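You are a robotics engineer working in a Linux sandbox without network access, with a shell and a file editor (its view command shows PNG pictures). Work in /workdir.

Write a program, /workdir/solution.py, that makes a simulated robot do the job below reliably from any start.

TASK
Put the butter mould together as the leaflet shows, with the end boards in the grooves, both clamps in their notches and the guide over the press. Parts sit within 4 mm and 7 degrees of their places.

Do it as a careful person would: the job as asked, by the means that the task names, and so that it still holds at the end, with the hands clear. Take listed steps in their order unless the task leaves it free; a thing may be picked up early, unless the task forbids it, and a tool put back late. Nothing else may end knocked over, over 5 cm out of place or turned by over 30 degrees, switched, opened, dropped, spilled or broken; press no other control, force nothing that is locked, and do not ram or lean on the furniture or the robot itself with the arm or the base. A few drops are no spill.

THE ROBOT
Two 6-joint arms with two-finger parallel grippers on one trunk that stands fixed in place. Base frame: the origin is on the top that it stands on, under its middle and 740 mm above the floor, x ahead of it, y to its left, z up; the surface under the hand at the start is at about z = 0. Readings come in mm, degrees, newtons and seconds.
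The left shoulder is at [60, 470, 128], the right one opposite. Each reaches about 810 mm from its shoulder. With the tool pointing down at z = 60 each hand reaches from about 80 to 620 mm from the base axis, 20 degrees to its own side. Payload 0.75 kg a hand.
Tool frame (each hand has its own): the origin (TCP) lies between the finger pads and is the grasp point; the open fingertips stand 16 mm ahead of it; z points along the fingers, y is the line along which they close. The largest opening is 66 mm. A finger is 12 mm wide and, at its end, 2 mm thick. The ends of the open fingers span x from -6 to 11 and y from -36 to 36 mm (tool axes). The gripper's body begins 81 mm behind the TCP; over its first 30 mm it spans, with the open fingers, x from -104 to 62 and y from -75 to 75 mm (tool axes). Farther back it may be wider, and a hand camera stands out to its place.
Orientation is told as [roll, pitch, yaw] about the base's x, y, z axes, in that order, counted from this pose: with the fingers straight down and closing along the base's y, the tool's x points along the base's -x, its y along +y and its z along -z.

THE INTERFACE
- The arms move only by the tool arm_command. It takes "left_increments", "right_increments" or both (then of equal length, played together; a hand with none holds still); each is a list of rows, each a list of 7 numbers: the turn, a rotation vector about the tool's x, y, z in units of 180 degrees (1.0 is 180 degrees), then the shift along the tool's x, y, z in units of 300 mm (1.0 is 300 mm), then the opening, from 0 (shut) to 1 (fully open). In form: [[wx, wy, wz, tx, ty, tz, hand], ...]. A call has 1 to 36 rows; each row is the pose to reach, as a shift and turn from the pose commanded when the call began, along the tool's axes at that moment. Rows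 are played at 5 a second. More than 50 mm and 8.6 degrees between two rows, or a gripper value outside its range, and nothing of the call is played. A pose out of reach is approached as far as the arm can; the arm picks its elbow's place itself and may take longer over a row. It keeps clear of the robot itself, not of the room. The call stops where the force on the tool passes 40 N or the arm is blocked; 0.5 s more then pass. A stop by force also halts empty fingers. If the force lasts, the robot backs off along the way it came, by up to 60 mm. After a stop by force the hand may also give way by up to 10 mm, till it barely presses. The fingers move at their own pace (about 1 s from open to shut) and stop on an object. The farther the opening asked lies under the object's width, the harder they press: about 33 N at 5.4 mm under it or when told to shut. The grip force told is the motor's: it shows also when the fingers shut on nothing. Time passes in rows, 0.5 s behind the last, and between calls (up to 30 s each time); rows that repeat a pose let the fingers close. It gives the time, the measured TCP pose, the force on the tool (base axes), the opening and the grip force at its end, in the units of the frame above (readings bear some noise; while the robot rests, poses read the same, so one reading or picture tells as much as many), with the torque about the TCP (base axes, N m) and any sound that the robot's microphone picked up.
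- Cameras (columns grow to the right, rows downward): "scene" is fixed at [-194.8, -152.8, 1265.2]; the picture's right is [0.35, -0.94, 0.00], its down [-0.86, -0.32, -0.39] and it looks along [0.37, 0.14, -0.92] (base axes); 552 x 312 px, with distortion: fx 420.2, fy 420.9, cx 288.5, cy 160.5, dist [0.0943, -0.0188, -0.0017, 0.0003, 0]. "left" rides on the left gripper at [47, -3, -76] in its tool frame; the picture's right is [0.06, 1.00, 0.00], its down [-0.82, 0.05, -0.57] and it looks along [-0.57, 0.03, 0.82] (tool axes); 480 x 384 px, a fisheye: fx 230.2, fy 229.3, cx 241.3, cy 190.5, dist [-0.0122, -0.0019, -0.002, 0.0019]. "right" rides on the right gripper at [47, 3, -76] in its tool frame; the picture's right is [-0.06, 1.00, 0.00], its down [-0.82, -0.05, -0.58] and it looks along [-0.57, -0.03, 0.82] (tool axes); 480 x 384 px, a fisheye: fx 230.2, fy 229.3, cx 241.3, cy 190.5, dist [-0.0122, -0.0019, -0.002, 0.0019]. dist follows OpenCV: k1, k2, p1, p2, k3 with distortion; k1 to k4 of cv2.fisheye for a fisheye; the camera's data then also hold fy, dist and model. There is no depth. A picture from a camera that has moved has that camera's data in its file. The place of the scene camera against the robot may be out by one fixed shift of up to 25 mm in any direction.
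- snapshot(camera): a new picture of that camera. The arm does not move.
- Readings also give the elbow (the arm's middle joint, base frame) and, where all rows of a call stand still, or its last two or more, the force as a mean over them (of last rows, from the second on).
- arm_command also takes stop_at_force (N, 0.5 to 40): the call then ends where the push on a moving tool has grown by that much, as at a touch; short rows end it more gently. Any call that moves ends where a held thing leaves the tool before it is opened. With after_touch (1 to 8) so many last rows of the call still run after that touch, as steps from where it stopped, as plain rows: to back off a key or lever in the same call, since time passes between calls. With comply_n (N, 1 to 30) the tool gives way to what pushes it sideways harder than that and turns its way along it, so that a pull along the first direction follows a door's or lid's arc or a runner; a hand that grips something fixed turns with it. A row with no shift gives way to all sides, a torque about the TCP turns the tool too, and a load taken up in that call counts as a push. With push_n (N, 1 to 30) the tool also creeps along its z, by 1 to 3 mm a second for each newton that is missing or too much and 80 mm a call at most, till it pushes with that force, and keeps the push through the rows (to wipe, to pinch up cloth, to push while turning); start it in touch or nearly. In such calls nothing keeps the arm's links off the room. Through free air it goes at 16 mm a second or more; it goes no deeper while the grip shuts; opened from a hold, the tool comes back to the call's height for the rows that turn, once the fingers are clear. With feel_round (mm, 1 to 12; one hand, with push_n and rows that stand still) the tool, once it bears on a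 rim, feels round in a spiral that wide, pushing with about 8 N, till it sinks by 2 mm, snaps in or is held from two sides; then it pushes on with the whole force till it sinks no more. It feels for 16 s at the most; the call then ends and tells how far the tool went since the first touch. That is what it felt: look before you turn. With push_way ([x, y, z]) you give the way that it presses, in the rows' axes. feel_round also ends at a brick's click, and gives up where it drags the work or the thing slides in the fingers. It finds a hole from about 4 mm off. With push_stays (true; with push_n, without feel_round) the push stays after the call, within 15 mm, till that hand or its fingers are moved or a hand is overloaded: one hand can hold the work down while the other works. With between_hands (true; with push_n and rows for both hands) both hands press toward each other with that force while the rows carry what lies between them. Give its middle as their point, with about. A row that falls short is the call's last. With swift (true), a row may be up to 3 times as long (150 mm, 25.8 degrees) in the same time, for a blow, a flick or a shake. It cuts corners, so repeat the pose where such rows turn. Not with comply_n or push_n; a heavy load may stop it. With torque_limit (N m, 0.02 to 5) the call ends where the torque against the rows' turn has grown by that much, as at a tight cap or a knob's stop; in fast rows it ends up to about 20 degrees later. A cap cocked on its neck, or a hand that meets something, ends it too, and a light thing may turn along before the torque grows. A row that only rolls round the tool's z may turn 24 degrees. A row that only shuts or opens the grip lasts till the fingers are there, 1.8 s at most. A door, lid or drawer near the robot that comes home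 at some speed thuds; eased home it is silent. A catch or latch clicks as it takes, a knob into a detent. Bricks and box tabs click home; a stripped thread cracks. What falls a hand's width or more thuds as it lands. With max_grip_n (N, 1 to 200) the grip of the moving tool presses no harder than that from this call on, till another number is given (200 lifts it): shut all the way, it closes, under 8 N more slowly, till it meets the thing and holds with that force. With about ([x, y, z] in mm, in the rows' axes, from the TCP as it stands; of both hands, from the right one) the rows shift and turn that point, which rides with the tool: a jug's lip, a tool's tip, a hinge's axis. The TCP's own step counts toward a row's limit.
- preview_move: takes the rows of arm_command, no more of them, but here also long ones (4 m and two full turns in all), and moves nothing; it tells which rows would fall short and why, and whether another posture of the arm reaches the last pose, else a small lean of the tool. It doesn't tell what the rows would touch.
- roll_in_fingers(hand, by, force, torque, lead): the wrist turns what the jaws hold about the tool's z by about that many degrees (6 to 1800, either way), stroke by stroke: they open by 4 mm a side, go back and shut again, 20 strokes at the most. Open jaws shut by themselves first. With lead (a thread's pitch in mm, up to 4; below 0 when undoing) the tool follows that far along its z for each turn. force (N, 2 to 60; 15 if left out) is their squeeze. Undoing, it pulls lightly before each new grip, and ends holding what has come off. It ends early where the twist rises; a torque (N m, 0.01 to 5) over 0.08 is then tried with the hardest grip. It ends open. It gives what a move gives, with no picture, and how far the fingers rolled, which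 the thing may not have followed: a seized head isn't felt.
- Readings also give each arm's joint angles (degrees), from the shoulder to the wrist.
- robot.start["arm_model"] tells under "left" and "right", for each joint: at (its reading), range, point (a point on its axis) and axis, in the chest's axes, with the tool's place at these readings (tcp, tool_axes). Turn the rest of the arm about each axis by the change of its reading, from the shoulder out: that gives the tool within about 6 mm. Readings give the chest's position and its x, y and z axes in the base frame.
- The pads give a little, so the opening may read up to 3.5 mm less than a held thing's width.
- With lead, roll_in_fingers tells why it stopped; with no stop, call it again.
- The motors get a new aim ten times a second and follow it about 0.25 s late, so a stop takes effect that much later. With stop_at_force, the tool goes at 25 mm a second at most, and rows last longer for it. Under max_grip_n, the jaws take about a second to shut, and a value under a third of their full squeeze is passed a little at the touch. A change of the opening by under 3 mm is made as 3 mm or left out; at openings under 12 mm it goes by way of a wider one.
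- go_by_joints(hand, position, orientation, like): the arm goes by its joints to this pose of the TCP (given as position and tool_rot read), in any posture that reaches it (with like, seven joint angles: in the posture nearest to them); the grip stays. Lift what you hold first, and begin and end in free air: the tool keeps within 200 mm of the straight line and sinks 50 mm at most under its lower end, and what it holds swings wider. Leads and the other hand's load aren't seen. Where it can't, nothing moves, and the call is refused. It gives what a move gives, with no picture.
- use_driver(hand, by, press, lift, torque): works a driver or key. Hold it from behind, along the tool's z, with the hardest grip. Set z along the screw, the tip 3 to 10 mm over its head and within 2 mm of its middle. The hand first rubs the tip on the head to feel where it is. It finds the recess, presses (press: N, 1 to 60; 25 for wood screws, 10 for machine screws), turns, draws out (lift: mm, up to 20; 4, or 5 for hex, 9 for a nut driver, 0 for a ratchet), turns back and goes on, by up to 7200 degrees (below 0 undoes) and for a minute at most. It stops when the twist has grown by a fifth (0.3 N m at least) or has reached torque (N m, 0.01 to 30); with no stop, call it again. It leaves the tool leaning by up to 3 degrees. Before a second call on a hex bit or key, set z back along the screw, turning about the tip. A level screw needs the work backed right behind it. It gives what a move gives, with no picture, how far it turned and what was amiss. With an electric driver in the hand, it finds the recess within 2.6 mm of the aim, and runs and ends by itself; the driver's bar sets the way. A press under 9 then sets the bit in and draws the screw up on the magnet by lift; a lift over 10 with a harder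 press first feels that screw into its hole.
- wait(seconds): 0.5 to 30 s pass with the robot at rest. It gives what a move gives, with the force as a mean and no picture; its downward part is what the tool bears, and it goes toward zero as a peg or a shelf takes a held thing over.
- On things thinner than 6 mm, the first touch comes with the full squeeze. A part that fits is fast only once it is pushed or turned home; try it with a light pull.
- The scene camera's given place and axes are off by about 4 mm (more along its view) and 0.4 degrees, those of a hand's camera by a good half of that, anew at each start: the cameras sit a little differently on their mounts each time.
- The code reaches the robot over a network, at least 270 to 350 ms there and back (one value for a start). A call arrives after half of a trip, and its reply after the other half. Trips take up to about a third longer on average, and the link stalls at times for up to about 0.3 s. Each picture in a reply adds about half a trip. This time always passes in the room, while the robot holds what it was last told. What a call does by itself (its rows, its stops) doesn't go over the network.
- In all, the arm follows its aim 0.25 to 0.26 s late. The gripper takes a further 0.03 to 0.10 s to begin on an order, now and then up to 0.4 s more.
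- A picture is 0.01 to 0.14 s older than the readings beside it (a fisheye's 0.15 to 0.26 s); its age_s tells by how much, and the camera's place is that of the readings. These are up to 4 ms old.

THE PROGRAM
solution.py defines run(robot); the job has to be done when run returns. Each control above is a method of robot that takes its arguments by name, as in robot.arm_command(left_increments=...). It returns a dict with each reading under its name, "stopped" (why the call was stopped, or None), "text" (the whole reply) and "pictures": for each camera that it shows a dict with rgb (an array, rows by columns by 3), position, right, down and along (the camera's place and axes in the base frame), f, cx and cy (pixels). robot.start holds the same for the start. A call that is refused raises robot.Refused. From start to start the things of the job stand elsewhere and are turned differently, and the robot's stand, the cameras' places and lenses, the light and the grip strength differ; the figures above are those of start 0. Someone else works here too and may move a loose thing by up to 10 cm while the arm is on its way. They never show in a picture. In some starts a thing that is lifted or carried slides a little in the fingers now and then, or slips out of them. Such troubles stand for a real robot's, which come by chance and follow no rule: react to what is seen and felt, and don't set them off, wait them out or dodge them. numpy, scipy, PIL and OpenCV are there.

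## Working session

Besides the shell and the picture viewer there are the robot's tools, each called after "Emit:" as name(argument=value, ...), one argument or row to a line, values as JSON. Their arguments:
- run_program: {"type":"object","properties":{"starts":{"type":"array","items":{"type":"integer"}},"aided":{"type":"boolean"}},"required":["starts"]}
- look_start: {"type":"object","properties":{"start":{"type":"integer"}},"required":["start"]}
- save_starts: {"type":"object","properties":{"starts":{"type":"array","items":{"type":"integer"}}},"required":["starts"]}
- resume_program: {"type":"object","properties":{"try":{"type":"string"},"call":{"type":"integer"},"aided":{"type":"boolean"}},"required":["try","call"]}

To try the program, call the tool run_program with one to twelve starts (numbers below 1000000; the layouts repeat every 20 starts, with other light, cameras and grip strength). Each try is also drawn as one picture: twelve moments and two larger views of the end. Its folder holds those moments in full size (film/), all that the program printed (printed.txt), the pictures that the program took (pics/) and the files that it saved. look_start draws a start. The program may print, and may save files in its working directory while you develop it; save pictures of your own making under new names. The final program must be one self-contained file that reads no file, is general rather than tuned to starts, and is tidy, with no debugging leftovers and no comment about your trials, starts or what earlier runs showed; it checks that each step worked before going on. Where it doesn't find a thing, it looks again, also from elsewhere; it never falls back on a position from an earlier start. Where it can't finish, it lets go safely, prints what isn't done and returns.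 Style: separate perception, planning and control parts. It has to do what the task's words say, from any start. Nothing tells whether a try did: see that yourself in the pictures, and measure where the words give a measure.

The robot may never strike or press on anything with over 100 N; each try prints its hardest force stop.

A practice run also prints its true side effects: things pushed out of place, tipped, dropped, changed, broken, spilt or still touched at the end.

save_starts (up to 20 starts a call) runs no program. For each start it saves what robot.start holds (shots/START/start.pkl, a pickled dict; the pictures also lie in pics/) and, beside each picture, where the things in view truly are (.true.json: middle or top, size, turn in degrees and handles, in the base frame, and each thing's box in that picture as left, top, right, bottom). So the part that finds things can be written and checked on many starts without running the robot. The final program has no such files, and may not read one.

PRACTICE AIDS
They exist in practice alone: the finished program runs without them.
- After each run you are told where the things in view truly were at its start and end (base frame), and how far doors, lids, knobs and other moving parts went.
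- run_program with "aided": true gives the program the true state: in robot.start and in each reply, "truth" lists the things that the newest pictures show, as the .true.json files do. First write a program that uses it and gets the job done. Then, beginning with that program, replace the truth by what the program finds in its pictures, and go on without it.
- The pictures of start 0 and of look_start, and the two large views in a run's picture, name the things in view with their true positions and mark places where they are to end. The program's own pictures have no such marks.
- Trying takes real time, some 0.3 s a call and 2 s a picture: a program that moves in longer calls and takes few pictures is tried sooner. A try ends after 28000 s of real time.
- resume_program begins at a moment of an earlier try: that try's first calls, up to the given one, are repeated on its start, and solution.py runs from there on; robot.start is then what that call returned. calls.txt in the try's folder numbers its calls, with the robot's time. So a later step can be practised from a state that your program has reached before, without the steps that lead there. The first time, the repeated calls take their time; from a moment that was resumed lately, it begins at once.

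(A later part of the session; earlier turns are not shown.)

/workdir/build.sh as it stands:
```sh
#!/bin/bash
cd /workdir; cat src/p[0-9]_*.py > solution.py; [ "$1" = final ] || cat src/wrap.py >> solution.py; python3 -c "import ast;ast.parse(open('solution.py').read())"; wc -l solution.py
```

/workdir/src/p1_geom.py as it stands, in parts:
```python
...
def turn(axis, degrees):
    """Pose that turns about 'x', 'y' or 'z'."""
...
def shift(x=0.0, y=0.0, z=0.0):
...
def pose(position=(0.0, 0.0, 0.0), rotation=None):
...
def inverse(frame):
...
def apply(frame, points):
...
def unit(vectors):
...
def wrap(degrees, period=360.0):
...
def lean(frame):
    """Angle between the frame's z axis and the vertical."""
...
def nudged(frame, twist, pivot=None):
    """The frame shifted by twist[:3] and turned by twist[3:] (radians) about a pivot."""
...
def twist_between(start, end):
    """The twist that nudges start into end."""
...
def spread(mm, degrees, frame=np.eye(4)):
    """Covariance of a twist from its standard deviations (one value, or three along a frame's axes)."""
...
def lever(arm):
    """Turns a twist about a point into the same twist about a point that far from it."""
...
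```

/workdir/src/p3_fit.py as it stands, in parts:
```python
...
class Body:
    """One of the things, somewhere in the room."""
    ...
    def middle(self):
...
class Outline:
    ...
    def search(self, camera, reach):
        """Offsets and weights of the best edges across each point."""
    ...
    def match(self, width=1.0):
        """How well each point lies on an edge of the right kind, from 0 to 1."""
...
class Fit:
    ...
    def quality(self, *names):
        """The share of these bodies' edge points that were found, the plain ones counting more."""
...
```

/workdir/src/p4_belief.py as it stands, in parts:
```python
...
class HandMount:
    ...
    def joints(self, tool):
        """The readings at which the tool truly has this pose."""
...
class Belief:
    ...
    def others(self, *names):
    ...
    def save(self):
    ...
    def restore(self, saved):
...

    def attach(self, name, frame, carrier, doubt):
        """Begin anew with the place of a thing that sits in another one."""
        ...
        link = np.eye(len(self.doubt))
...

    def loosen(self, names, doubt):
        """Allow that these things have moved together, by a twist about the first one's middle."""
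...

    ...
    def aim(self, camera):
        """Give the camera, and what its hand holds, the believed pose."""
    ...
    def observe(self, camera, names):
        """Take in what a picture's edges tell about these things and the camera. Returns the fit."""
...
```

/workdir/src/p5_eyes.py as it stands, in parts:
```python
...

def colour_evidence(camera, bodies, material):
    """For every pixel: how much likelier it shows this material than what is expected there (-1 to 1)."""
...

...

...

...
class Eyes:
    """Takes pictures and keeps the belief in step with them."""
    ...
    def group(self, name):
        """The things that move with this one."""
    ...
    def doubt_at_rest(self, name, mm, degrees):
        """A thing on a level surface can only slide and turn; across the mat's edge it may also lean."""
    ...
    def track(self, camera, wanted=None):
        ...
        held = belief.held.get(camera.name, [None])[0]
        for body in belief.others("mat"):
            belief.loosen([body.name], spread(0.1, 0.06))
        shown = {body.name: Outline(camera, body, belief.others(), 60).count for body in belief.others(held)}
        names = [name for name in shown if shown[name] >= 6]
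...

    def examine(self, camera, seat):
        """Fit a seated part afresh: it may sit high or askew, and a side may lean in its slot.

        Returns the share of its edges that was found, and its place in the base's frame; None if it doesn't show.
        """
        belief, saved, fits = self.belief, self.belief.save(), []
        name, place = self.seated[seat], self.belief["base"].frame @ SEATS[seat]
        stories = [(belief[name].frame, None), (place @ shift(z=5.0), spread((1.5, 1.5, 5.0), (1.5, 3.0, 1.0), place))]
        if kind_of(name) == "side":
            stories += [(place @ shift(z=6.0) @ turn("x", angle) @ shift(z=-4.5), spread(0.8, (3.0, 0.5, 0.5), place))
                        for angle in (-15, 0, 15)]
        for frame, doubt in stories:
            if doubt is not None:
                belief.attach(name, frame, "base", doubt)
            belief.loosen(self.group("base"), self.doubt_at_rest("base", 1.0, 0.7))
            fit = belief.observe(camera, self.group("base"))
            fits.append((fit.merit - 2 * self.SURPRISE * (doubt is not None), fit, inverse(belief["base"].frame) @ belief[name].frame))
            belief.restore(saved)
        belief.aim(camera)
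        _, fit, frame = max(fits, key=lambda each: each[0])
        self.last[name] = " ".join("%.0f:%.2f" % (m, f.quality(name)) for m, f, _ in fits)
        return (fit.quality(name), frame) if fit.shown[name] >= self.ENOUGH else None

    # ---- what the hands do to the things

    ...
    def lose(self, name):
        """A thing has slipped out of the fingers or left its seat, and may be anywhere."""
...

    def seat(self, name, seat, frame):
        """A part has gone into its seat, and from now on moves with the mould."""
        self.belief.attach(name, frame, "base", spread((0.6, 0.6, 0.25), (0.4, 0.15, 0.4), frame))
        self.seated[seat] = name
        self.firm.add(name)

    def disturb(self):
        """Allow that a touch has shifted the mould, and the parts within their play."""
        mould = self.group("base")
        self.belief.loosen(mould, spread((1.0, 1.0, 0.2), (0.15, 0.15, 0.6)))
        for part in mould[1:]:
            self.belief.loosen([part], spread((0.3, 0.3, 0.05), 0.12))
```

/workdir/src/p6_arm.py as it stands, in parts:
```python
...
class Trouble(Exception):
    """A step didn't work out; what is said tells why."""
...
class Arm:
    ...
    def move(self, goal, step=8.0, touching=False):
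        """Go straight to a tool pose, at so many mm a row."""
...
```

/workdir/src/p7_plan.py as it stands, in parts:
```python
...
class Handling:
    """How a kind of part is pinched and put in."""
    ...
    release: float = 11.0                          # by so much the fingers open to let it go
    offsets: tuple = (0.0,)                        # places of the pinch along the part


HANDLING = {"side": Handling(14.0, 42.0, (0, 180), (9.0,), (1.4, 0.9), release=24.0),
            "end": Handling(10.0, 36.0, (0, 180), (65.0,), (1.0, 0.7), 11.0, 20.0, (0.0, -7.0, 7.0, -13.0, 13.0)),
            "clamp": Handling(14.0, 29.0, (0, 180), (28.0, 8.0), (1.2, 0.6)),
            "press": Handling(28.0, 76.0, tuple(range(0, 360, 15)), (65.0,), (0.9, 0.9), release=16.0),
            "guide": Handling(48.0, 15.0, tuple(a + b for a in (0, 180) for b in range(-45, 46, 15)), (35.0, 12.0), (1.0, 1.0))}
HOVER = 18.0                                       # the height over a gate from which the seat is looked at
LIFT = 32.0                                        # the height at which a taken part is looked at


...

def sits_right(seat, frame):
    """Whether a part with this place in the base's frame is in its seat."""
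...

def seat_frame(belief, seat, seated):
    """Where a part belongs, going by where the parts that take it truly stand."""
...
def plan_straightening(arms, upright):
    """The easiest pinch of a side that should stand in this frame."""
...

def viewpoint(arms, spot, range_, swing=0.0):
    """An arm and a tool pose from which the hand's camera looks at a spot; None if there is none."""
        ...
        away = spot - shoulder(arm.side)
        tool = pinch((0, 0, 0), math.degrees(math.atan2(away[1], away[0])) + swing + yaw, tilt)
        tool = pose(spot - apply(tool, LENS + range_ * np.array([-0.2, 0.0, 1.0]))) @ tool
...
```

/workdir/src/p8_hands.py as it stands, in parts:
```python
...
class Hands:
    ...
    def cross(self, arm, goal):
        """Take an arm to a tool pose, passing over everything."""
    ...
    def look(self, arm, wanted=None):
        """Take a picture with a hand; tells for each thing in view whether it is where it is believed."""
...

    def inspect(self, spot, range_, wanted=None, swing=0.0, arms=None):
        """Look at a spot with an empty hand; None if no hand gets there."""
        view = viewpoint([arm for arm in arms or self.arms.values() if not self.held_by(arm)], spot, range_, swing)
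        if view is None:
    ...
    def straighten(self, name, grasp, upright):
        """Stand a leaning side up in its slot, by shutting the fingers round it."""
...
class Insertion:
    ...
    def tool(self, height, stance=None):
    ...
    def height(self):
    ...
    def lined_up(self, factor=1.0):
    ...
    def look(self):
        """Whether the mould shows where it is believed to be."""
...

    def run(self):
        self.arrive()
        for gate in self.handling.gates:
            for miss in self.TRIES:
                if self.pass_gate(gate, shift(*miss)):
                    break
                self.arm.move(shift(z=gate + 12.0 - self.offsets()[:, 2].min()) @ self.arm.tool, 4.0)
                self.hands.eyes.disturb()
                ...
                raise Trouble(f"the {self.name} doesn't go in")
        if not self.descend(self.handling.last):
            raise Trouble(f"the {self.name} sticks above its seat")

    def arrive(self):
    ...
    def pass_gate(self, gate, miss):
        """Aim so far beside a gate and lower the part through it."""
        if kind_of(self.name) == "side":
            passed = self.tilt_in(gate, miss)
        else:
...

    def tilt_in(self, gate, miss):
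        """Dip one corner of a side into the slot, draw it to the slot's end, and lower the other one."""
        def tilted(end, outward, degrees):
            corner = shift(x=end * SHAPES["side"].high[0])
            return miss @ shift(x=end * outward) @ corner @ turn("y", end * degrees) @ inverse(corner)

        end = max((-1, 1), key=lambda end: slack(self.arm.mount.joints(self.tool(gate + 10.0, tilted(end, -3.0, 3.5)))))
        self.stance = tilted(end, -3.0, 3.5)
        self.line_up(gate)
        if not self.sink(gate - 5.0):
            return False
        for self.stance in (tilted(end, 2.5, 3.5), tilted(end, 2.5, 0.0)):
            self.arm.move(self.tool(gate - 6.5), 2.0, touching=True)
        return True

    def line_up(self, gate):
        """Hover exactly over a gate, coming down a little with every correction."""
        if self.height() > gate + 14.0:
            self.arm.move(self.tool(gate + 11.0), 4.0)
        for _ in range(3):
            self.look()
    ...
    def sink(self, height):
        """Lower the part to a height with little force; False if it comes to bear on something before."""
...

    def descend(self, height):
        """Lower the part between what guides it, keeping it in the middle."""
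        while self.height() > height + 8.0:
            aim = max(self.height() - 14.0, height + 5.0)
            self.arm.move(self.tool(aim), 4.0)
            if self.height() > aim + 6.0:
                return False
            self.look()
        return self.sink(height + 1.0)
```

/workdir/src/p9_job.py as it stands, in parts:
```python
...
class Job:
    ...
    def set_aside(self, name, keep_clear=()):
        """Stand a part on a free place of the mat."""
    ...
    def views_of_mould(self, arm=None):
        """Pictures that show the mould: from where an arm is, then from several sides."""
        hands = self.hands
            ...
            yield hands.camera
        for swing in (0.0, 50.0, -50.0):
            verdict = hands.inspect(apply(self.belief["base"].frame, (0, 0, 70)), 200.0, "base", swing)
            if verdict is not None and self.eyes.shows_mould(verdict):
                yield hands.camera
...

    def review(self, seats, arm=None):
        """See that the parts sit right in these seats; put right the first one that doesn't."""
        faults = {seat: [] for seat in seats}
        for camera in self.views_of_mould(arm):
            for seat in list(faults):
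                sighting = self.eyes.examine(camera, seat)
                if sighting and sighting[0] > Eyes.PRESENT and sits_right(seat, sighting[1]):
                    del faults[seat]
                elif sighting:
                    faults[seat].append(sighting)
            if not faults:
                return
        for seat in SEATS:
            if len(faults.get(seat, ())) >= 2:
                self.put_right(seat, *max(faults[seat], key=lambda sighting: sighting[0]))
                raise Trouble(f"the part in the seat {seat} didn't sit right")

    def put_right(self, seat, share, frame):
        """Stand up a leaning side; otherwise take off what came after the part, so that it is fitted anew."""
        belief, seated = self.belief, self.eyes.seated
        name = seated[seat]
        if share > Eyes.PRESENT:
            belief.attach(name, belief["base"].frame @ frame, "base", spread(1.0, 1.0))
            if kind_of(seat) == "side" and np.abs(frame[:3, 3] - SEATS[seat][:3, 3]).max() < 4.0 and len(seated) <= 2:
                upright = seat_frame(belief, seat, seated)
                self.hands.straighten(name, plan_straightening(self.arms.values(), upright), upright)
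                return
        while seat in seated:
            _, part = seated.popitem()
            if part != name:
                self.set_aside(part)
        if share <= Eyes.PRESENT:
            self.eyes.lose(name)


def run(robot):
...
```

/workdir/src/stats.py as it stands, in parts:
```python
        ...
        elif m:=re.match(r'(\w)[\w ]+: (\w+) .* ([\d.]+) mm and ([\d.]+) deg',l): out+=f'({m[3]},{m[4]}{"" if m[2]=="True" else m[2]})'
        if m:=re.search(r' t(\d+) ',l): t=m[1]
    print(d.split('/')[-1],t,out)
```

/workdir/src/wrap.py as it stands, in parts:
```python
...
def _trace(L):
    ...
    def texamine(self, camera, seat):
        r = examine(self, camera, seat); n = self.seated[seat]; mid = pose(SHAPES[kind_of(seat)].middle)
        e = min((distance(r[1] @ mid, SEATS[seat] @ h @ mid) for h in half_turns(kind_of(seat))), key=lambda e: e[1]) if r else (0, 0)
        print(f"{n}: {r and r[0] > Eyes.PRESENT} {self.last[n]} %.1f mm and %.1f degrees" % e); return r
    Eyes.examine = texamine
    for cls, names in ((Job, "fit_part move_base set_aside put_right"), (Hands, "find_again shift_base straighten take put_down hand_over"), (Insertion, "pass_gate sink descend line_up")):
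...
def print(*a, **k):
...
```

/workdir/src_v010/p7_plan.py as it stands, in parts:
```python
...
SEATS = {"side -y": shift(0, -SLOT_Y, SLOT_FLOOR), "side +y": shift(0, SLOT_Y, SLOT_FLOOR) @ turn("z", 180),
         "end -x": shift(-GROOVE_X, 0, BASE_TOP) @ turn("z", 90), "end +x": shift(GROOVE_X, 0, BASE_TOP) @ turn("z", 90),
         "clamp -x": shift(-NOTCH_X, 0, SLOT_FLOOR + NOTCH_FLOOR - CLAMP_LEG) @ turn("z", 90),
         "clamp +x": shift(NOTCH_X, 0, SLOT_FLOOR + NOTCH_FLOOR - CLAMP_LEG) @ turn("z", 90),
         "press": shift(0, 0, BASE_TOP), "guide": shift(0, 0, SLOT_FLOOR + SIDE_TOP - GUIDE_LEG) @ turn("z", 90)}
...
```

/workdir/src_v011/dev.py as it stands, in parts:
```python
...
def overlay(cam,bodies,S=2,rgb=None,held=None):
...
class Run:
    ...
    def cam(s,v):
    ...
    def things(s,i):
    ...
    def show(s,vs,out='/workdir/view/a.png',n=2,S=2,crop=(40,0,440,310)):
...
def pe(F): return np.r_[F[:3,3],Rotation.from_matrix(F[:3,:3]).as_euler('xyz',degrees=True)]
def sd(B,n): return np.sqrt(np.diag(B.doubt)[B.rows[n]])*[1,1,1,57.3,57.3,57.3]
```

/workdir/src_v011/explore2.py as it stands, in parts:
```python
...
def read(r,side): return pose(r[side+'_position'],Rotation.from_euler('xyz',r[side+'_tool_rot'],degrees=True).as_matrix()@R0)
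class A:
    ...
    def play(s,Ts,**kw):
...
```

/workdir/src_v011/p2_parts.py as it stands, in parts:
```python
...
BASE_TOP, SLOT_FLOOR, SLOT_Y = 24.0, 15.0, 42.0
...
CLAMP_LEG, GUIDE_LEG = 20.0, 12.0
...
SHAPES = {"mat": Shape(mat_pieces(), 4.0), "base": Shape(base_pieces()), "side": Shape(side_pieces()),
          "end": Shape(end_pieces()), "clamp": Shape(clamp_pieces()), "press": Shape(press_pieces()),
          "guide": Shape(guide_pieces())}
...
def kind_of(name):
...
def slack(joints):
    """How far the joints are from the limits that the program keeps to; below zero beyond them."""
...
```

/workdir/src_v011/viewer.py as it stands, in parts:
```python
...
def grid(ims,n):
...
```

```bash
cd /workdir && python3 - <<'EOF'
def sub(f,a,b):
    s=open(f).read(); assert s.count(a)==1,(f,a,s.count(a)); open(f,'w').write(s.replace(a,b))
def between(f,a,b,new):
    s=open(f).read(); i=s.index(a); j=s.index(b,i) if b else len(s); open(f,'w').write(s[:i]+new+s[j:])
f='src/p7_plan.py'
between(f,'''    offsets: tuple = (0.0,)''','HOVER = ','''    offsets: tuple = (0.0,)                        # places of the pinch along the part
    edge: tuple = ()                               # a lower edge that goes through the last gate first,
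    dip: tuple = ()                                # with the part tilted by so many degrees, and so deep


HANDLING = {"side": Handling(14.0, 42.0, (0, 180), (9.0,), (1.4, 0.9), release=24.0, edge=(90, 0, 0), dip=(3.5, 5.0)),
            "end": Handling(10.0, 36.0, (0, 180), (65.0,), (1.0, 0.7), 11.0, 20.0, (0.0, -7.0, 7.0, -13.0, 13.0)),
            "clamp": Handling(14.0, 29.0, (0, 180), (28.0, 8.0), (1.2, 0.9), 1.0, edge=(0, 7, CLAMP_LEG), dip=(15.0, 2.0)),
            "press": Handling(28.0, 76.0, tuple(range(0, 360, 15)), (65.0,), (0.9, 0.9), release=16.0),
            "guide": Handling(48.0, 15.0, tuple(a + b for a in (0, 180) for b in range(-45, 46, 15)), (35.0, 12.0), (1.0, 1.0))}
''')
between(f,'def sits_right(','def seat_frame(','')
f='src/p8_hands.py'
between(f,'''            for miss in self.TRIES:''','''                self.arm.move(shift(z=gate + 12.0''','''            for miss in self.TRIES:
                if self.pass_gate(gate, shift(*miss)) and (gate > self.handling.gates[-1] or self.descend(self.handling.last)):
                    break
''')
sub(f,'''        if not self.descend(self.handling.last):
            raise Trouble(f"the {self.name} sticks above its seat")
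''','')
sub(f,'''        if kind_of(self.name) == "side":
            passed = self.tilt_in''','''        if self.handling.edge and gate == self.handling.gates[-1]:
            passed = self.tilt_in''')
between(f,'    def tilt_in(','    def line_up(','''    def tilt_in(self, gate, miss):
        """Dip one lower edge into the gap, draw it against the gap's wall, and lower the other edge."""
        tilt, depth = self.handling.dip

        def tilted(end, outward, degrees):
            edge = np.multiply(self.handling.edge, (end, end, 1))
            way = unit(edge * (1, 1, 0))
            return nudged(miss, np.concatenate([outward * way, math.radians(degrees) * np.cross((0, 0, 1), way)]), edge)

        end = max((-1, 1), key=lambda end: slack(self.arm.mount.joints(self.tool(gate + 10.0, tilted(end, -3.0, tilt)))))
        self.stance = tilted(end, -3.0, tilt)
        self.line_up(gate)
        if not self.sink(gate - depth) and self.height() > gate - depth + 3.0:
            return False
        for self.stance, down in ((tilted(end, 3.0, tilt), depth + 1.5), (tilted(end, 3.0, 0.0), 6.5)):
            self.arm.move(self.tool(gate - down), 2.0 if down < 6 else 5.0, touching=True)
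        return True

''')
sub(f,'''            self.arm.move(self.tool(gate - down), 2.0 if down < 6 else 5.0, touching=True)''','''            self.arm.move(self.tool(gate - down), 2.0 + tilt / 5, touching=True)''')
sub(f,'''        if self.height() > gate + 14.0:
            self.arm.move(self.tool(gate + 11.0), 4.0)
''','''        if self.height() > gate + 14.0 or not self.lined_up(3.0):
            self.arm.move(self.tool(gate + 11.0), 4.0)
''')
between(f,'    def descend(',None,'''    def descend(self, height):
        """Lower the part between what guides it, keeping it in the middle."""
        before = np.inf
        while height + 8.0 < self.height() < before - 2.0:
            before = self.height()
            self.arm.move(self.tool(max(before - 14.0, height + 5.0)), 4.0)
            self.look()
        return self.sink(height + 1.0)
''')
f='src/p5_eyes.py'
sub(f,'belief.loosen([body.name], spread(0.1, 0.06))','belief.loosen([body.name], spread((0.1, 0.1, 0.02), (0.01, 0.01, 0.06)))')
sub(f,'spread((1.0, 1.0, 0.2), (0.15, 0.15, 0.6))','spread((1.0, 1.0, 0.05), (0.03, 0.03, 0.6))')
between(f,'    def examine(','    # ---- what the hands do','''    def examine(self, camera, seat):
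        """Try in a picture each way in which the part of a seat may sit.

        Returns the merit of each, and the best share of edges found; None if the part doesn't show.
        """
        belief, saved, fits = self.belief, self.belief.save(), []
        name, place = self.seated[seat], self.belief["base"].frame @ SEATS[seat]
        belief.loosen(self.group("base"), self.doubt_at_rest("base", 0.5, 0.3))
        loosened = belief.save()
        for way in ways_to_sit(kind_of(seat)):
            belief.attach(name, place @ way, "base", spread((0.7, 0.7, 0.6), (1.3, 0.5, 0.5), place))
            fits.append(belief.observe(camera, [name]))
            belief.restore(loosened)
        belief.restore(saved)
        belief.aim(camera)
        self.last[name] = " ".join("%.0f:%.2f" % (f.merit, f.quality(name)) for f in fits)
        if fits[0].shown[name] < self.ENOUGH:
            return None
        return np.array([fit.merit for fit in fits]), max(fit.quality(name) for fit in fits)

''')
sub(f,'''def colour_evidence(''','''def ways_to_sit(kind):
    """Poses of a part in its seat's frame: first the right one, then riding on a rim, or leaning in its slot."""
    span, level, rim = {"side": (90, 0, 9), "clamp": (SLOT_Y, CLAMP_LEG, 8), "guide": (SLOT_Y + 7, 0, 12)}.get(kind, (50, 0, 10))
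    ways = [np.eye(4), shift(z=rim)]
    if kind in ("side", "clamp", "guide"):
        ways += [shift(z=level + rim / 2) @ turn("y", math.degrees(end * rim / span / 2)) @ shift(z=-level) for end in (-1, 1)]
    if kind == "side":
        ways += [shift(z=6.0) @ turn("x", angle) @ shift(z=-4.5) for angle in (-17, 17)]
    return ways


def colour_evidence(''')
f='src/p9_job.py'
between(f,'    def review(','\n\ndef run(','''    def review(self, seats, arm=None):
        """See that the parts sit right in these seats; put right the first one that doesn't."""
        doubtful = {seat: [] for seat in seats}
        for camera in self.views_of_mould(arm):
            for seat, sightings in list(doubtful.items()):
                sightings += filter(None, [self.eyes.examine(camera, seat)])
                if sightings:
                    merits, share = sum(merits for merits, _ in sightings), max(share for _, share in sightings)
                    if share > Eyes.PRESENT and merits[0] > merits[1:].max() + Eyes.SURPRISE:
                        del doubtful[seat]
            if not doubtful:
                return
        for seat in (seat for seat in SEATS if len(doubtful.get(seat, ())) >= 2):
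            merits, share = sum(merits for merits, _ in doubtful[seat]), max(share for _, share in doubtful[seat])
            if share < Eyes.PRESENT or merits.max() > merits[0] + Eyes.SURPRISE:
                self.put_right(seat, ways_to_sit(kind_of(seat))[merits.argmax()] if share > Eyes.PRESENT else None)
                raise Trouble(f"the part in the seat {seat} didn't sit right")

    def put_right(self, seat, way):
        """Stand up a side that leans; otherwise take off what came after the part, so that it is fitted anew."""
        belief, seated = self.belief, self.eyes.seated
        name = seated[seat]
        if way is not None:
            belief.attach(name, belief["base"].frame @ SEATS[seat] @ way, "base", spread(1.0, 1.5))
            if lean(way) > 12:
                upright = seat_frame(belief, seat, seated)
                self.hands.straighten(name, plan_straightening(self.arms.values(), upright), upright)
                return
        while seat in seated:
            _, part = seated.popitem()
            if part != name:
                self.set_aside(part)
        if way is None:
            self.eyes.lose(name)
''')
between('src/wrap.py','''        r = examine(self, camera, seat)''','''    Eyes.examine = ''','''        r = examine(self, camera, seat); n = self.seated[seat]
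        print(f"{n}: examined {self.last[n]} margin {r[0][0] - r[0][1:].max() if r else 0:.0f}"); return r
''')
s=open('src/stats.py').read()
import re
i=s.index("        elif m:=re.match(r'(\\w)[\\w ]+"); j=s.index("        if m:=re.search(r' t")
s=s[:i]+"        elif m:=re.match(r'(\\w)[\\w ]+: examined .* margin (\\S+)',l): out+=f'({m[1]}{m[2]})'\n"+s[j:]
open('src/stats.py','w').write(s)
EOF
cat > src/t_exam.py <<'EOF'
exec(open('src/dev.py').read())
R=Run(sys.argv[1])
for v in map(int,sys.argv[2:]):
    c=R.cam(v); R.E.seated=dict(R.views[v][3][2]); t0=time.time()
    for seat,n in R.E.seated.items():
        r=R.E.examine(c,seat); print(v,seat,R.E.last[n],'margin %.0f'%(r[0][0]-r[0][1:].max()) if r else None)
    print('%.1fs'%(time.time()-t0))
EOF
export OMP_NUM_THREADS=1; python3 src/t_exam.py 012_start65 69 93 94
```

```text
69 side -y 2:0.85 -22:0.38 -13:0.53 -4:0.89 -7:0.44 -30:0.08 margin 6
69 side +y 6:0.88 -8:0.82 -1:0.83 2:0.84 -8:0.47 -39:0.24 margin 4
69 end -x 3:0.94 -10:0.37 margin 13
69 end +x 2:0.95 -2:0.91 margin 4
69 clamp -x 6:0.93 -19:0.37 -13:0.61 -14:0.92 margin 20
69 clamp +x 0:0.83 -1:0.77 2:0.84 -3:0.76 margin -2
1.6s
93 side -y -3:0.60 -18:0.37 -9:0.52 -6:0.55 -6:0.34 -21:0.43 margin 3
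93 side +y 2:0.77 -21:0.30 -7:0.67 -13:0.64 -13:0.31 -29:0.15 margin 9
93 end -x 4:0.98 -11:0.25 margin 15
93 end +x 0:0.87 -9:0.66 margin 10
93 clamp -x 8:0.95 -22:0.34 -53:0.95 -17:0.93 margin 25
93 clamp +x -5:0.81 -9:0.76 -7:0.82 -23:0.79 margin 2
93 press -2:0.73 -9:0.53 margin 6
93 guide 7:0.90 -32:0.57 -16:0.71 -42:0.86 margin 24
2.6s
94 side -y 3:0.88 -19:0.11 -9:0.83 -5:0.81 -12:0.35 -35:0.10 margin 8
94 side +y 3:0.87 -11:0.62 0:0.85 -3:0.83 -6:0.44 -23:0.27 margin 3
94 end -x 3:0.97 -4:0.89 margin 7
94 end +x 2:0.98 -2:0.89 margin 5
94 clamp -x 3:0.87 -21:0.37 -8:0.83 -15:0.86 margin 11
94 clamp +x -11:0.89 -12:0.86 -9:0.91 -27:0.82 margin -2
94 press -1:0.74 -9:0.46 margin 8
94 guide 10:0.95 -25:0.61 -7:0.68 -16:0.88 margin 17
2.3s
```

```bash
cd /workdir && export OMP_NUM_THREADS=1 && cat > /tmp/a.py <<'EOF'
exec(open('src/dev.py').read())
R=Run('012_start65'); c=R.cam(94); R.E.seated=dict(R.views[94][3][2]); B=R.B
print(pe(B['base'].frame), sd(B,'base'))
for seat,n in R.E.seated.items(): print(seat,n,pe(inverse(SEATS[seat])@inverse(B['base'].frame)@B[n].frame), sd(B,n))
for t in R.things(R.views[94][0]): print(t['name'],t['centre'],t['yaw'],t['tilt'])
n=R.E.seated['clamp +x']; place=B['base'].frame@SEATS['clamp +x']; sv=B.save(); ims=[]
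for way in ways_to_sit('clamp')[:3]:
    B.attach(n,place@way,'base',spread((0.7, 0.7, 0.6), (1.3, 0.5, 0.5), place)); f=B.observe(c,[n]); print(f.merit,pe(inverse(place)@B[n].frame),f.state[:6]*[1,1,1,57,57,57])
    ims.append(overlay(c,B.others(),4)[::-1,::-1][4*200:4*384-40,4*60:4*190]); B.restore(sv)
cv2.imwrite('view/a.png',grid(ims,3))
EOF
python3 /tmp/a.py
```

```text
[265.92 -44.27  10.91   0.98  -0.17 154.35] [1.43 1.42 0.34 0.18 0.2  0.21]
side -y side 1 [-0.23  0.04  0.53 -0.57  0.38  0.2 ] [1.41 1.42 0.25 0.22 0.17 0.21]
side +y side 2 [ 3.61 -0.4  -0.93  0.92 -0.76 -0.02] [1.42 1.42 0.28 0.26 0.18 0.2 ]
end -x end 1 [ -1.03   1.2    0.08  -0.8   -0.88 179.76] [1.42 1.46 0.38 0.28 0.24 0.28]
end +x end 2 [ 1.43 -1.94 -0.27 -0.82  0.8   0.37] [1.41 1.42 0.36 0.22 0.18 0.22]
clamp -x clamp 1 [   0.95   -0.1    -0.03   -0.25   -1.04 -179.47] [1.41 1.45 0.3  0.16 0.17 0.23]
clamp +x clamp 2 [   1.83    0.16    1.02   -3.76    3.85 -179.35] [1.41 1.42 0.35 0.2  0.18 0.23]
press press [ 0.89  2.78  0.55  0.85 -0.11  0.99] [1.4  1.41 0.26 0.14 0.11 0.27]
guide guide [   1.12    0.48   -0.28   -0.25   -0.32 -180.  ] [1.4  1.41 0.26 0.17 0.23 0.21]
butter mould base [261.0, -49.0, 23.0] 154.0 0
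long mould side [279.0, -11.0, 63.0] 154.0 0
mould end board [315.0, -74.0, 68.0] -26.0 0
mould clamp [330.0, -83.0, 91.0] 155.0 0
long mould side [242.0, -87.0, 63.0] -26.0 0
mould end board [206.0, -22.0, 68.0] 155.0 0
mould clamp [192.0, -15.0, 96.0] 155.0 6
butter press [260.0, -48.0, 85.0] -25.0 0
press guide [261.0, -49.0, 102.0] 154.0 0
butter mould board [323.0, -28.0, 12.0] -88.0 0
butter mould leaflet [665.0, -30.0, 133.0] -103.0 0
-9.503875147455592 [ 0.98 -0.41  0.73  2.76 -1.64  0.5 ] [-0.01 -0.01 -0.03  0.   -0.01  0.  ]
-12.24934784229485 [ 1.27  1.82  5.67  3.4  -1.38  0.01] [ 0.07 -0.08  0.06  0.    0.02  0.  ]
-9.745610874393805 [ 2.15  0.91  2.15  4.25 -5.21  1.13] [ 0.08 -0.05  0.06  0.    0.02  0.  ]
```

View /workdir/view/a.png

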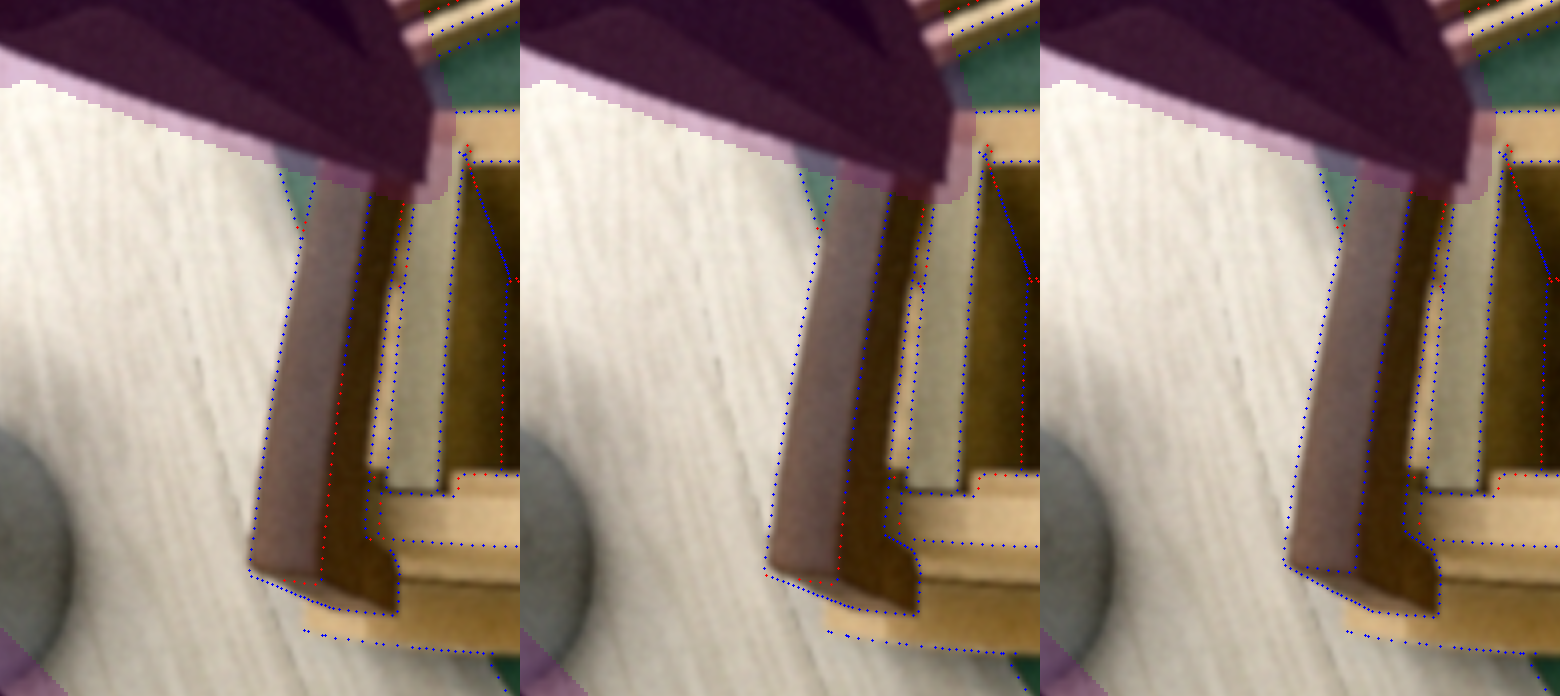

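```bash
cd /workdir && cat > src/ed.py <<'EOF'
def sub(f,a,b):
    f='/workdir/src/'+f; s=open(f).read(); assert s.count(a)==1,(f,a,s.count(a)); open(f,'w').write(s.replace(a,b))
def between(f,a,b,new):
    f='/workdir/src/'+f; s=open(f).read(); i=s.index(a); j=s.index(b,i) if b else len(s); open(f,'w').write(s[:i]+new+s[j:])
EOF
python3 - <<'EOF'
exec(open('src/ed.py').read())
between('p4_belief.py','    def attach(','    def loosen(','''    def attach(self, name, frame, carrier, doubt, kept=0.0):
        """A thing sits in another one, within a doubt of this frame; keep only a share of what else is known of it."""
        rows, link = self.rows[name], np.eye(len(self.doubt))
        middle = pose(SHAPES[kind_of(name)].middle)
        twist = kept * twist_between(frame @ middle, self[name].frame @ middle) if kept else np.zeros(6)
        self.bodies[name] = Body(name, nudged(frame @ middle, twist) @ inverse(middle))
        link[rows] *= kept
        link[np.ix_(rows, self.rows[carrier])] = (1 - kept) * lever(self[name].middle - self[carrier].middle)
        self.doubt = link @ self.doubt @ link.T
        self.loosen([name], (1 - kept ** 2) * doubt)

''')
f='p5_eyes.py'
sub(f,'''        for body in belief.others("mat"):
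            belief.loosen([body.name], spread((0.1, 0.1, 0.02), (0.01, 0.01, 0.06)))
''','''        for body in belief.others("mat", *self.seated.values()):
            belief.loosen(self.group(body.name), spread((0.1, 0.1, 0.02), (0.01, 0.01, 0.06)))
        self._confine(0.85)
''')
between(f,'    def seat(self',None,'''    def seat(self, name, seat, frame):
        """A part has gone into its seat, and from now on moves with the mould."""
        self.belief.attach(name, frame, "base", self._play(name, frame))
        self.seated[seat] = name
        self.firm.add(name)

    def disturb(self):
        """Allow that a touch has shifted the mould, and the parts within their play."""
        self.belief.loosen(self.group("base"), spread((1.0, 1.0, 0.05), (0.03, 0.03, 0.6)))
        self._confine(0.6)

    @staticmethod
    def _play(name, frame):
        """How far a part can move in its seat."""
        return spread((0.4, 0.45, 0.25), (0.6, 0.2, 0.35), frame) * (2.5 if kind_of(name) in ("press", "guide") else 1.0)

    def _confine(self, kept):
        """Seated parts move within their play: keep only a share of what was seen of them."""
        for seat, name in self.seated.items():
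            place = self.belief["base"].frame @ SEATS[seat]
            if place[:3, 0] @ self.belief[name].frame[:3, 0] < 0:
                place = place @ turn("z", 180)
            self.belief.attach(name, place, "base", self._play(name, place), kept)
''')
sub(f,'''        for way in ways_to_sit(kind_of(seat)):
            belief.attach(name, place @ way, "base", spread((0.7, 0.7, 0.6), (1.3, 0.5, 0.5), place))
''','''        for number, way in enumerate(ways_to_sit(kind_of(seat))):
            belief.attach(name, place @ way, "base", spread((1.2, 1.2, 0.8), (2.5, 0.8, 1.0), place) if number else 2 * self._play(name, place))
''')
sub('p9_job.py','''        for swing in (0.0, 50.0, -50.0):
            verdict = hands.inspect(apply(self.belief["base"].frame, (0, 0, 70)), 200.0, "base", swing)
''','''        for along in (0.0, 110.0, -110.0):
            verdict = hands.inspect(apply(self.belief["base"].frame, (along, 0, 70)), 175.0, "base")
''')
sub('p9_job.py','then from several sides.','then from over its middle and from beyond its ends.')
sub('p8_hands.py','def inspect(self, spot, range_, wanted=None, swing=0.0, arms=None):','def inspect(self, spot, range_, wanted=None, arms=None):')
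sub('p8_hands.py','spot, range_, swing)','spot, range_)')
sub('p7_plan.py','def viewpoint(arms, spot, range_, swing=0.0):','def viewpoint(arms, spot, range_):')
sub('p7_plan.py',' + swing + yaw',' + yaw')
EOF
./build.sh; cat src/replay.py | head -80
```

```text
2216 solution.py
exec(open('/workdir/src/dev.py').read())
np.set_printoptions(precision=1)
def old_events(r):
    ev=[]; shut={'left':False,'right':False}; vi={v[0]:k for k,v in enumerate(r.views)}; last=None
    for i,(k,kw,rep) in enumerate(r.log):
        if k=='snapshot':
            if kw['camera']=='scene': ev.append(('scene',i))
            else: ev.append(('look',i,kw['camera'],r.views[vi[i]][2],vi[i]))
        elif k=='arm_command':
            s='left' if 'left_increments' in kw else 'right'; o=kw[s+'_increments'][-1][6]
            if (o==0)!=shut[s]:
                shut[s]=o==0; ev.append(('grab' if o==0 else 'release',i-1,s))
    return ev
def reading(r,i,s):
    while s+'_position' not in r.log[i][2]: i-=1
    return joint_angles(s,read_pose(r.log[i][2],s))
def truth_of(r,i,B,name):
    """nearest true thing of that kind (after removing the mat's offset)"""
    th=r.things(i); c=[t for t in th if KIND.get(t['name'])==kind_of(name)]
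    mat=[t for t in r.things(0) if KIND.get(t['name'])=='mat'][0]
    M=shift(*mat['centre'][:2])@turn('z',wrap(mat['yaw']+90,180)); G=M@inverse(shift(*B['mat'].frame[:2,3])@turn('z',heading(B['mat'].frame)))
    p=apply(G@B[name].frame,(0,0,B[name].shape.high[2]/2))
    if not c: return None
    t=min(c,key=lambda t:np.linalg.norm(t['centre']-p)); return p-t['centre'],lean(B[name].frame),t['tilt']
def replay(path,stop=999,verbose=True,hook=None):
    r=Run(path); E=r.job.eyes; B=r.B; out=[]; cam=None
    for e in old_events(r):
        if e[0]=='scene':
            c=Camera('scene',r.log[e[1]][2]['pictures']['scene']); B.aim(c)
            if 'mat' not in B.bodies:
                E.find_mat(c)
                for n in NAMES:
                    if n not in B.bodies: E.find(c,n)
                old=r.views[0][1][0]
                if 'clamp 1' in old and 'clamp 2' in B.bodies and np.linalg.norm(old['clamp 1'][:3,3]-B['clamp 1'].frame[:3,3])>40:
                    a,b=B['clamp 1'].frame,B['clamp 2'].frame; B.put('clamp 1',b,spread(3,3)); B.put('clamp 2',a,spread(3,3))
        elif e[0]=='look':
            _,i,s,w,v=e
            if v>stop: break
            t0=time.process_time(); cam=Camera(s,r.log[i][2]['pictures'][s]); E.prepare(cam,w); B.aim(cam); m=B.mounts[s]; q=m.joints_of(cam.told); T=m.tool(q)
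            held=B.held.get(s,[None])[0]
            near=min(B.others('mat',held),key=lambda b:np.linalg.norm((b.middle-T[:3,3])[:2])-(90 if b.name=='base' else 0)*(not np.any([x[0]=='grab' for x in old_events(r) if i<x[1]<i+9]) or v<6 and not E.seated and abs(T[1,3])<130)).name
            wanted='base' if (held or near in E.group('base')) else near
            if held and np.linalg.norm((B['base'].middle-T[:3,3])[:2])>100: wanted=None
            before=inverse(B['mat'].frame)@T
            ver=E.track(cam,wanted)
            if wanted and not ver.get(wanted,True) and len(E.group(wanted))==1:
                print('   refind',wanted,E.find(cam,wanted,B[wanted].middle,150.)); ver=E.track(cam,wanted)
            d=twist_between(before,inverse(B['mat'].frame)@m.tool(q))
            out.append((i,B.save(),w))
            if verbose:
                tx=''
                for n in [x for x in (wanted,held) if x]:
                    t=truth_of(r,i,B,n)
                    if t: tx+=f' |{n} <{E.last.get(n)}> {t[0]} {t[1]:.1f}/{t[2]}'
                if held: g=inverse(m.lens@B.held[s][1]); tx+=f' hold{pe(g@inverse(DOWN))}'
                print(f'v{v} {s[0]} {time.process_time()-t0:.1f}s d{d[:3]}{np.degrees(d[3:])}',' '.join(k.upper().replace(' ','') for k,x in ver.items() if not x),tx,flush=True)
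            if hook: hook(r,v,cam)
        elif e[0]=='grab':
            s=e[2]; T=B.mounts[s].tool(reading(r,e[1],s)); name=min(B.others('mat'),key=lambda b:b.shape.gap(apply(inverse(b.frame)@T,[(0,0,10)]),300)).name
            hold=inverse(B[name].frame)@T
            if name!='base': hold=pose((0,0,hold[2,3]+(hold[:3,:3]@[0,0,16])[2]))@pose(rotation=hold[:3,:3])@shift(z=-16)
            E.grab(s,name,T,hold); print('grab',name)
        elif e[0]=='release':
            s=e[2]; name=B.held[s][0]; E.release(s,B.mounts[s].tool(reading(r,e[1],s)))
            if name=='base':
                F=B['base'].frame; B.put('base',shift(F[0,3],F[1,3],MAT_TOP-0.5)@turn('z',heading(F)),spread((3,3,.7),(.5,.5,3)))
            else:
                seat=min((x for x in SEATS if kind_of(x)==kind_of(name)),key=lambda x:seat_error(B,name,x)[0]); err=seat_error(B,name,seat); print('release',name,seat,np.array(err))
                if err[0]>8: break
                F=seat_frame(B,seat,E.seated); F=min((F@h for h in half_turns(kind_of(name))),key=lambda G:distance(G,B[name].frame)[1])
                E.disturb(); E.seat(name,seat,F)
    r.views=out; pickle.dump(out,open(f'/workdir/view/{path}.views','wb')); return r
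if __name__=='__main__': replay(sys.argv[1],int(sys.argv[2]) if len(sys.argv)>2 else 999)
```

Emit:
run_program(
  starts=[65,66,62,69],
  aided=true,
)

```text
start 65: the program ran to its end; ended at 673 s after 305 calls; force stops 0; side effects: none; picture: runs/013_start65/film.png
truly, at the start (base frame, mm): butter mould base middle [198.0, -66.0, 22.0], turned 164.0 degrees; long mould side middle [262.0, 135.0, 48.0], turned -178.0 degrees; mould end board middle [230.0, -201.0, 44.0], turned -88.0 degrees; mould clamp middle [317.0, -327.0, 25.0], turned 175.0 degrees; long mould side middle [260.0, 210.0, 48.0], turned 2.0 degrees; mould end board middle [232.0, -266.0, 44.0], turned -88.0 degrees; mould clamp middle [397.0, -247.0, 30.0], turned 141.0 degrees; butter press middle [427.0, 161.0, 61.0], turned -84.0 degrees; press guide middle [417.0, 24.0, 25.0], turned -162.0 degrees; butter mould board middle [323.0, -28.0, 12.0], turned -88.0 degrees; butter mould leaflet middle [665.0, -30.0, 133.0], turned -103.0 degrees
truly, at the end (base frame, mm): butter mould base middle [262.0, -48.0, 23.0], turned 154.0 degrees; long mould side middle [280.0, -10.0, 63.0], turned 154.0 degrees; mould end board middle [315.0, -75.0, 68.0], turned -27.0 degrees; mould clamp middle [330.0, -82.0, 91.0], turned 154.0 degrees; long mould side middle [243.0, -86.0, 63.0], turned -27.0 degrees; mould end board middle [207.0, -21.0, 68.0], turned 154.0 degrees; mould clamp middle [193.0, -14.0, 91.0], turned 154.0 degrees; butter press middle [261.0, -47.0, 85.0], turned -27.0 degrees; press guide middle [261.0, -47.0, 102.0], turned 154.0 degrees
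The mould is put together.

start 66: the program ran to its end; ended at 768 s after 339 calls; force stops 0; side effects: none; picture: runs/013_start66/film.png
truly, at the start (base frame, mm): butter mould base middle [199.0, -48.0, 21.0], turned -176.0 degrees; long mould side middle [290.0, 160.0, 48.0], turned 180.0 degrees; mould end board middle [245.0, -175.0, 44.0], turned -90.0 degrees; mould clamp middle [253.0, -333.0, 19.0], turned 45.0 degrees; long mould side middle [290.0, 235.0, 48.0], turned 0.0 degrees; mould end board middle [245.0, -240.0, 44.0], turned -90.0 degrees; mould clamp middle [399.0, -265.0, 25.0], turned 120.0 degrees; butter press middle [330.0, 328.0, 50.0], turned 19.0 degrees; press guide middle [406.0, -62.0, 25.0], turned -140.0 degrees; butter mould board middle [345.0, -5.0, 12.0], turned -90.0 degrees; butter mould leaflet middle [657.0, 91.0, 133.0], turned -83.0 degrees
truly, at the end (base frame, mm): butter mould base middle [259.0, -8.0, 23.0], turned 104.0 degrees; long mould side middle [299.0, 3.0, 63.0], turned 104.0 degrees; mould end board middle [272.0, -67.0, 68.0], turned -76.0 degrees; mould clamp middle [239.0, 66.0, 91.0], turned -76.0 degrees; long mould side middle [217.0, -18.0, 63.0], turned -76.0 degrees; mould end board middle [242.0, 51.0, 68.0], turned 104.0 degrees; mould clamp middle [277.0, -82.0, 91.0], turned 104.0 degrees; butter press middle [258.0, -6.0, 85.0], turned -76.0 degrees; press guide middle [258.0, -7.0, 102.0], turned 104.0 degrees
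The mould is put together.

start 62: the program ran to its end; ended at 717 s after 311 calls; force stops 0; side effects: none; picture: runs/013_start62/film.png
truly, at the start (base frame, mm): butter mould base middle [218.0, 3.0, 23.0], turned 35.0 degrees; long mould side middle [268.0, 161.0, 48.0], turned 174.0 degrees; mould end board middle [189.0, -167.0, 44.0], turned -96.0 degrees; mould clamp middle [289.0, -314.0, 19.0], turned 112.0 degrees; long mould side middle [275.0, 236.0, 48.0], turned -6.0 degrees; mould end board middle [183.0, -232.0, 44.0], turned -96.0 degrees; mould clamp middle [387.0, -306.0, 25.0], turned -13.0 degrees; butter press middle [416.0, 147.0, 61.0], turned 91.0 degrees; press guide middle [409.0, -15.0, 25.0], turned 167.0 degrees; butter mould board middle [306.0, -8.0, 12.0], turned -96.0 degrees; butter mould leaflet middle [648.0, -110.0, 133.0], turned -85.0 degrees
truly, at the end (base frame, mm): butter mould base middle [240.0, 3.0, 23.0], turned 34.0 degrees; long mould side middle [216.0, 37.0, 63.0], turned -146.0 degrees; mould end board middle [190.0, -32.0, 68.0], turned 34.0 degrees; mould clamp middle [176.0, -41.0, 91.0], turned -146.0 degrees; long mould side middle [263.0, -32.0, 63.0], turned 34.0 degrees; mould end board middle [290.0, 36.0, 68.0], turned -146.0 degrees; mould clamp middle [303.0, 45.0, 91.0], turned -146.0 degrees; butter press middle [239.0, 1.0, 85.0], turned 34.0 degrees; press guide middle [240.0, 2.0, 102.0], turned -145.0 degrees
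The mould is put together.

start 69: the program ran to its end; ended at 695 s after 312 calls; force stops 0; side effects: none; picture: runs/013_start69/film.png
truly, at the start (base frame, mm): butter mould base middle [201.0, -13.0, 21.0], turned -157.0 degrees; long mould side middle [294.0, 162.0, 48.0], turned 178.0 degrees; mould end board middle [239.0, -171.0, 44.0], turned -92.0 degrees; mould clamp middle [433.0, -121.0, 30.0], turned 62.0 degrees; long mould side middle [296.0, 237.0, 48.0], turned -2.0 degrees; mould end board middle [237.0, -236.0, 44.0], turned -92.0 degrees; mould clamp middle [248.0, -316.0, 25.0], turned -155.0 degrees; butter press middle [265.0, 322.0, 56.0], turned -104.0 degrees; press guide middle [435.0, 59.0, 25.0], turned -139.0 degrees; butter mould board middle [344.0, -4.0, 12.0], turned -92.0 degrees; butter mould leaflet middle [663.0, 55.0, 133.0], turned -91.0 degrees
truly, at the end (base frame, mm): butter mould base middle [268.0, -8.0, 23.0], turned -168.0 degrees; long mould side middle [258.0, 33.0, 63.0], turned -168.0 degrees; mould end board middle [208.0, -21.0, 68.0], turned 12.0 degrees; mould clamp middle [342.0, 8.0, 91.0], turned 12.0 degrees; long mould side middle [276.0, -49.0, 63.0], turned 12.0 degrees; mould end board middle [326.0, 5.0, 68.0], turned -168.0 degrees; mould clamp middle [192.0, -24.0, 91.0], turned -168.0 degrees; butter press middle [267.0, -8.0, 85.0], turned 12.0 degrees; press guide middle [267.0, -8.0, 102.0], turned -167.0 degrees
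The mould is put together.
```

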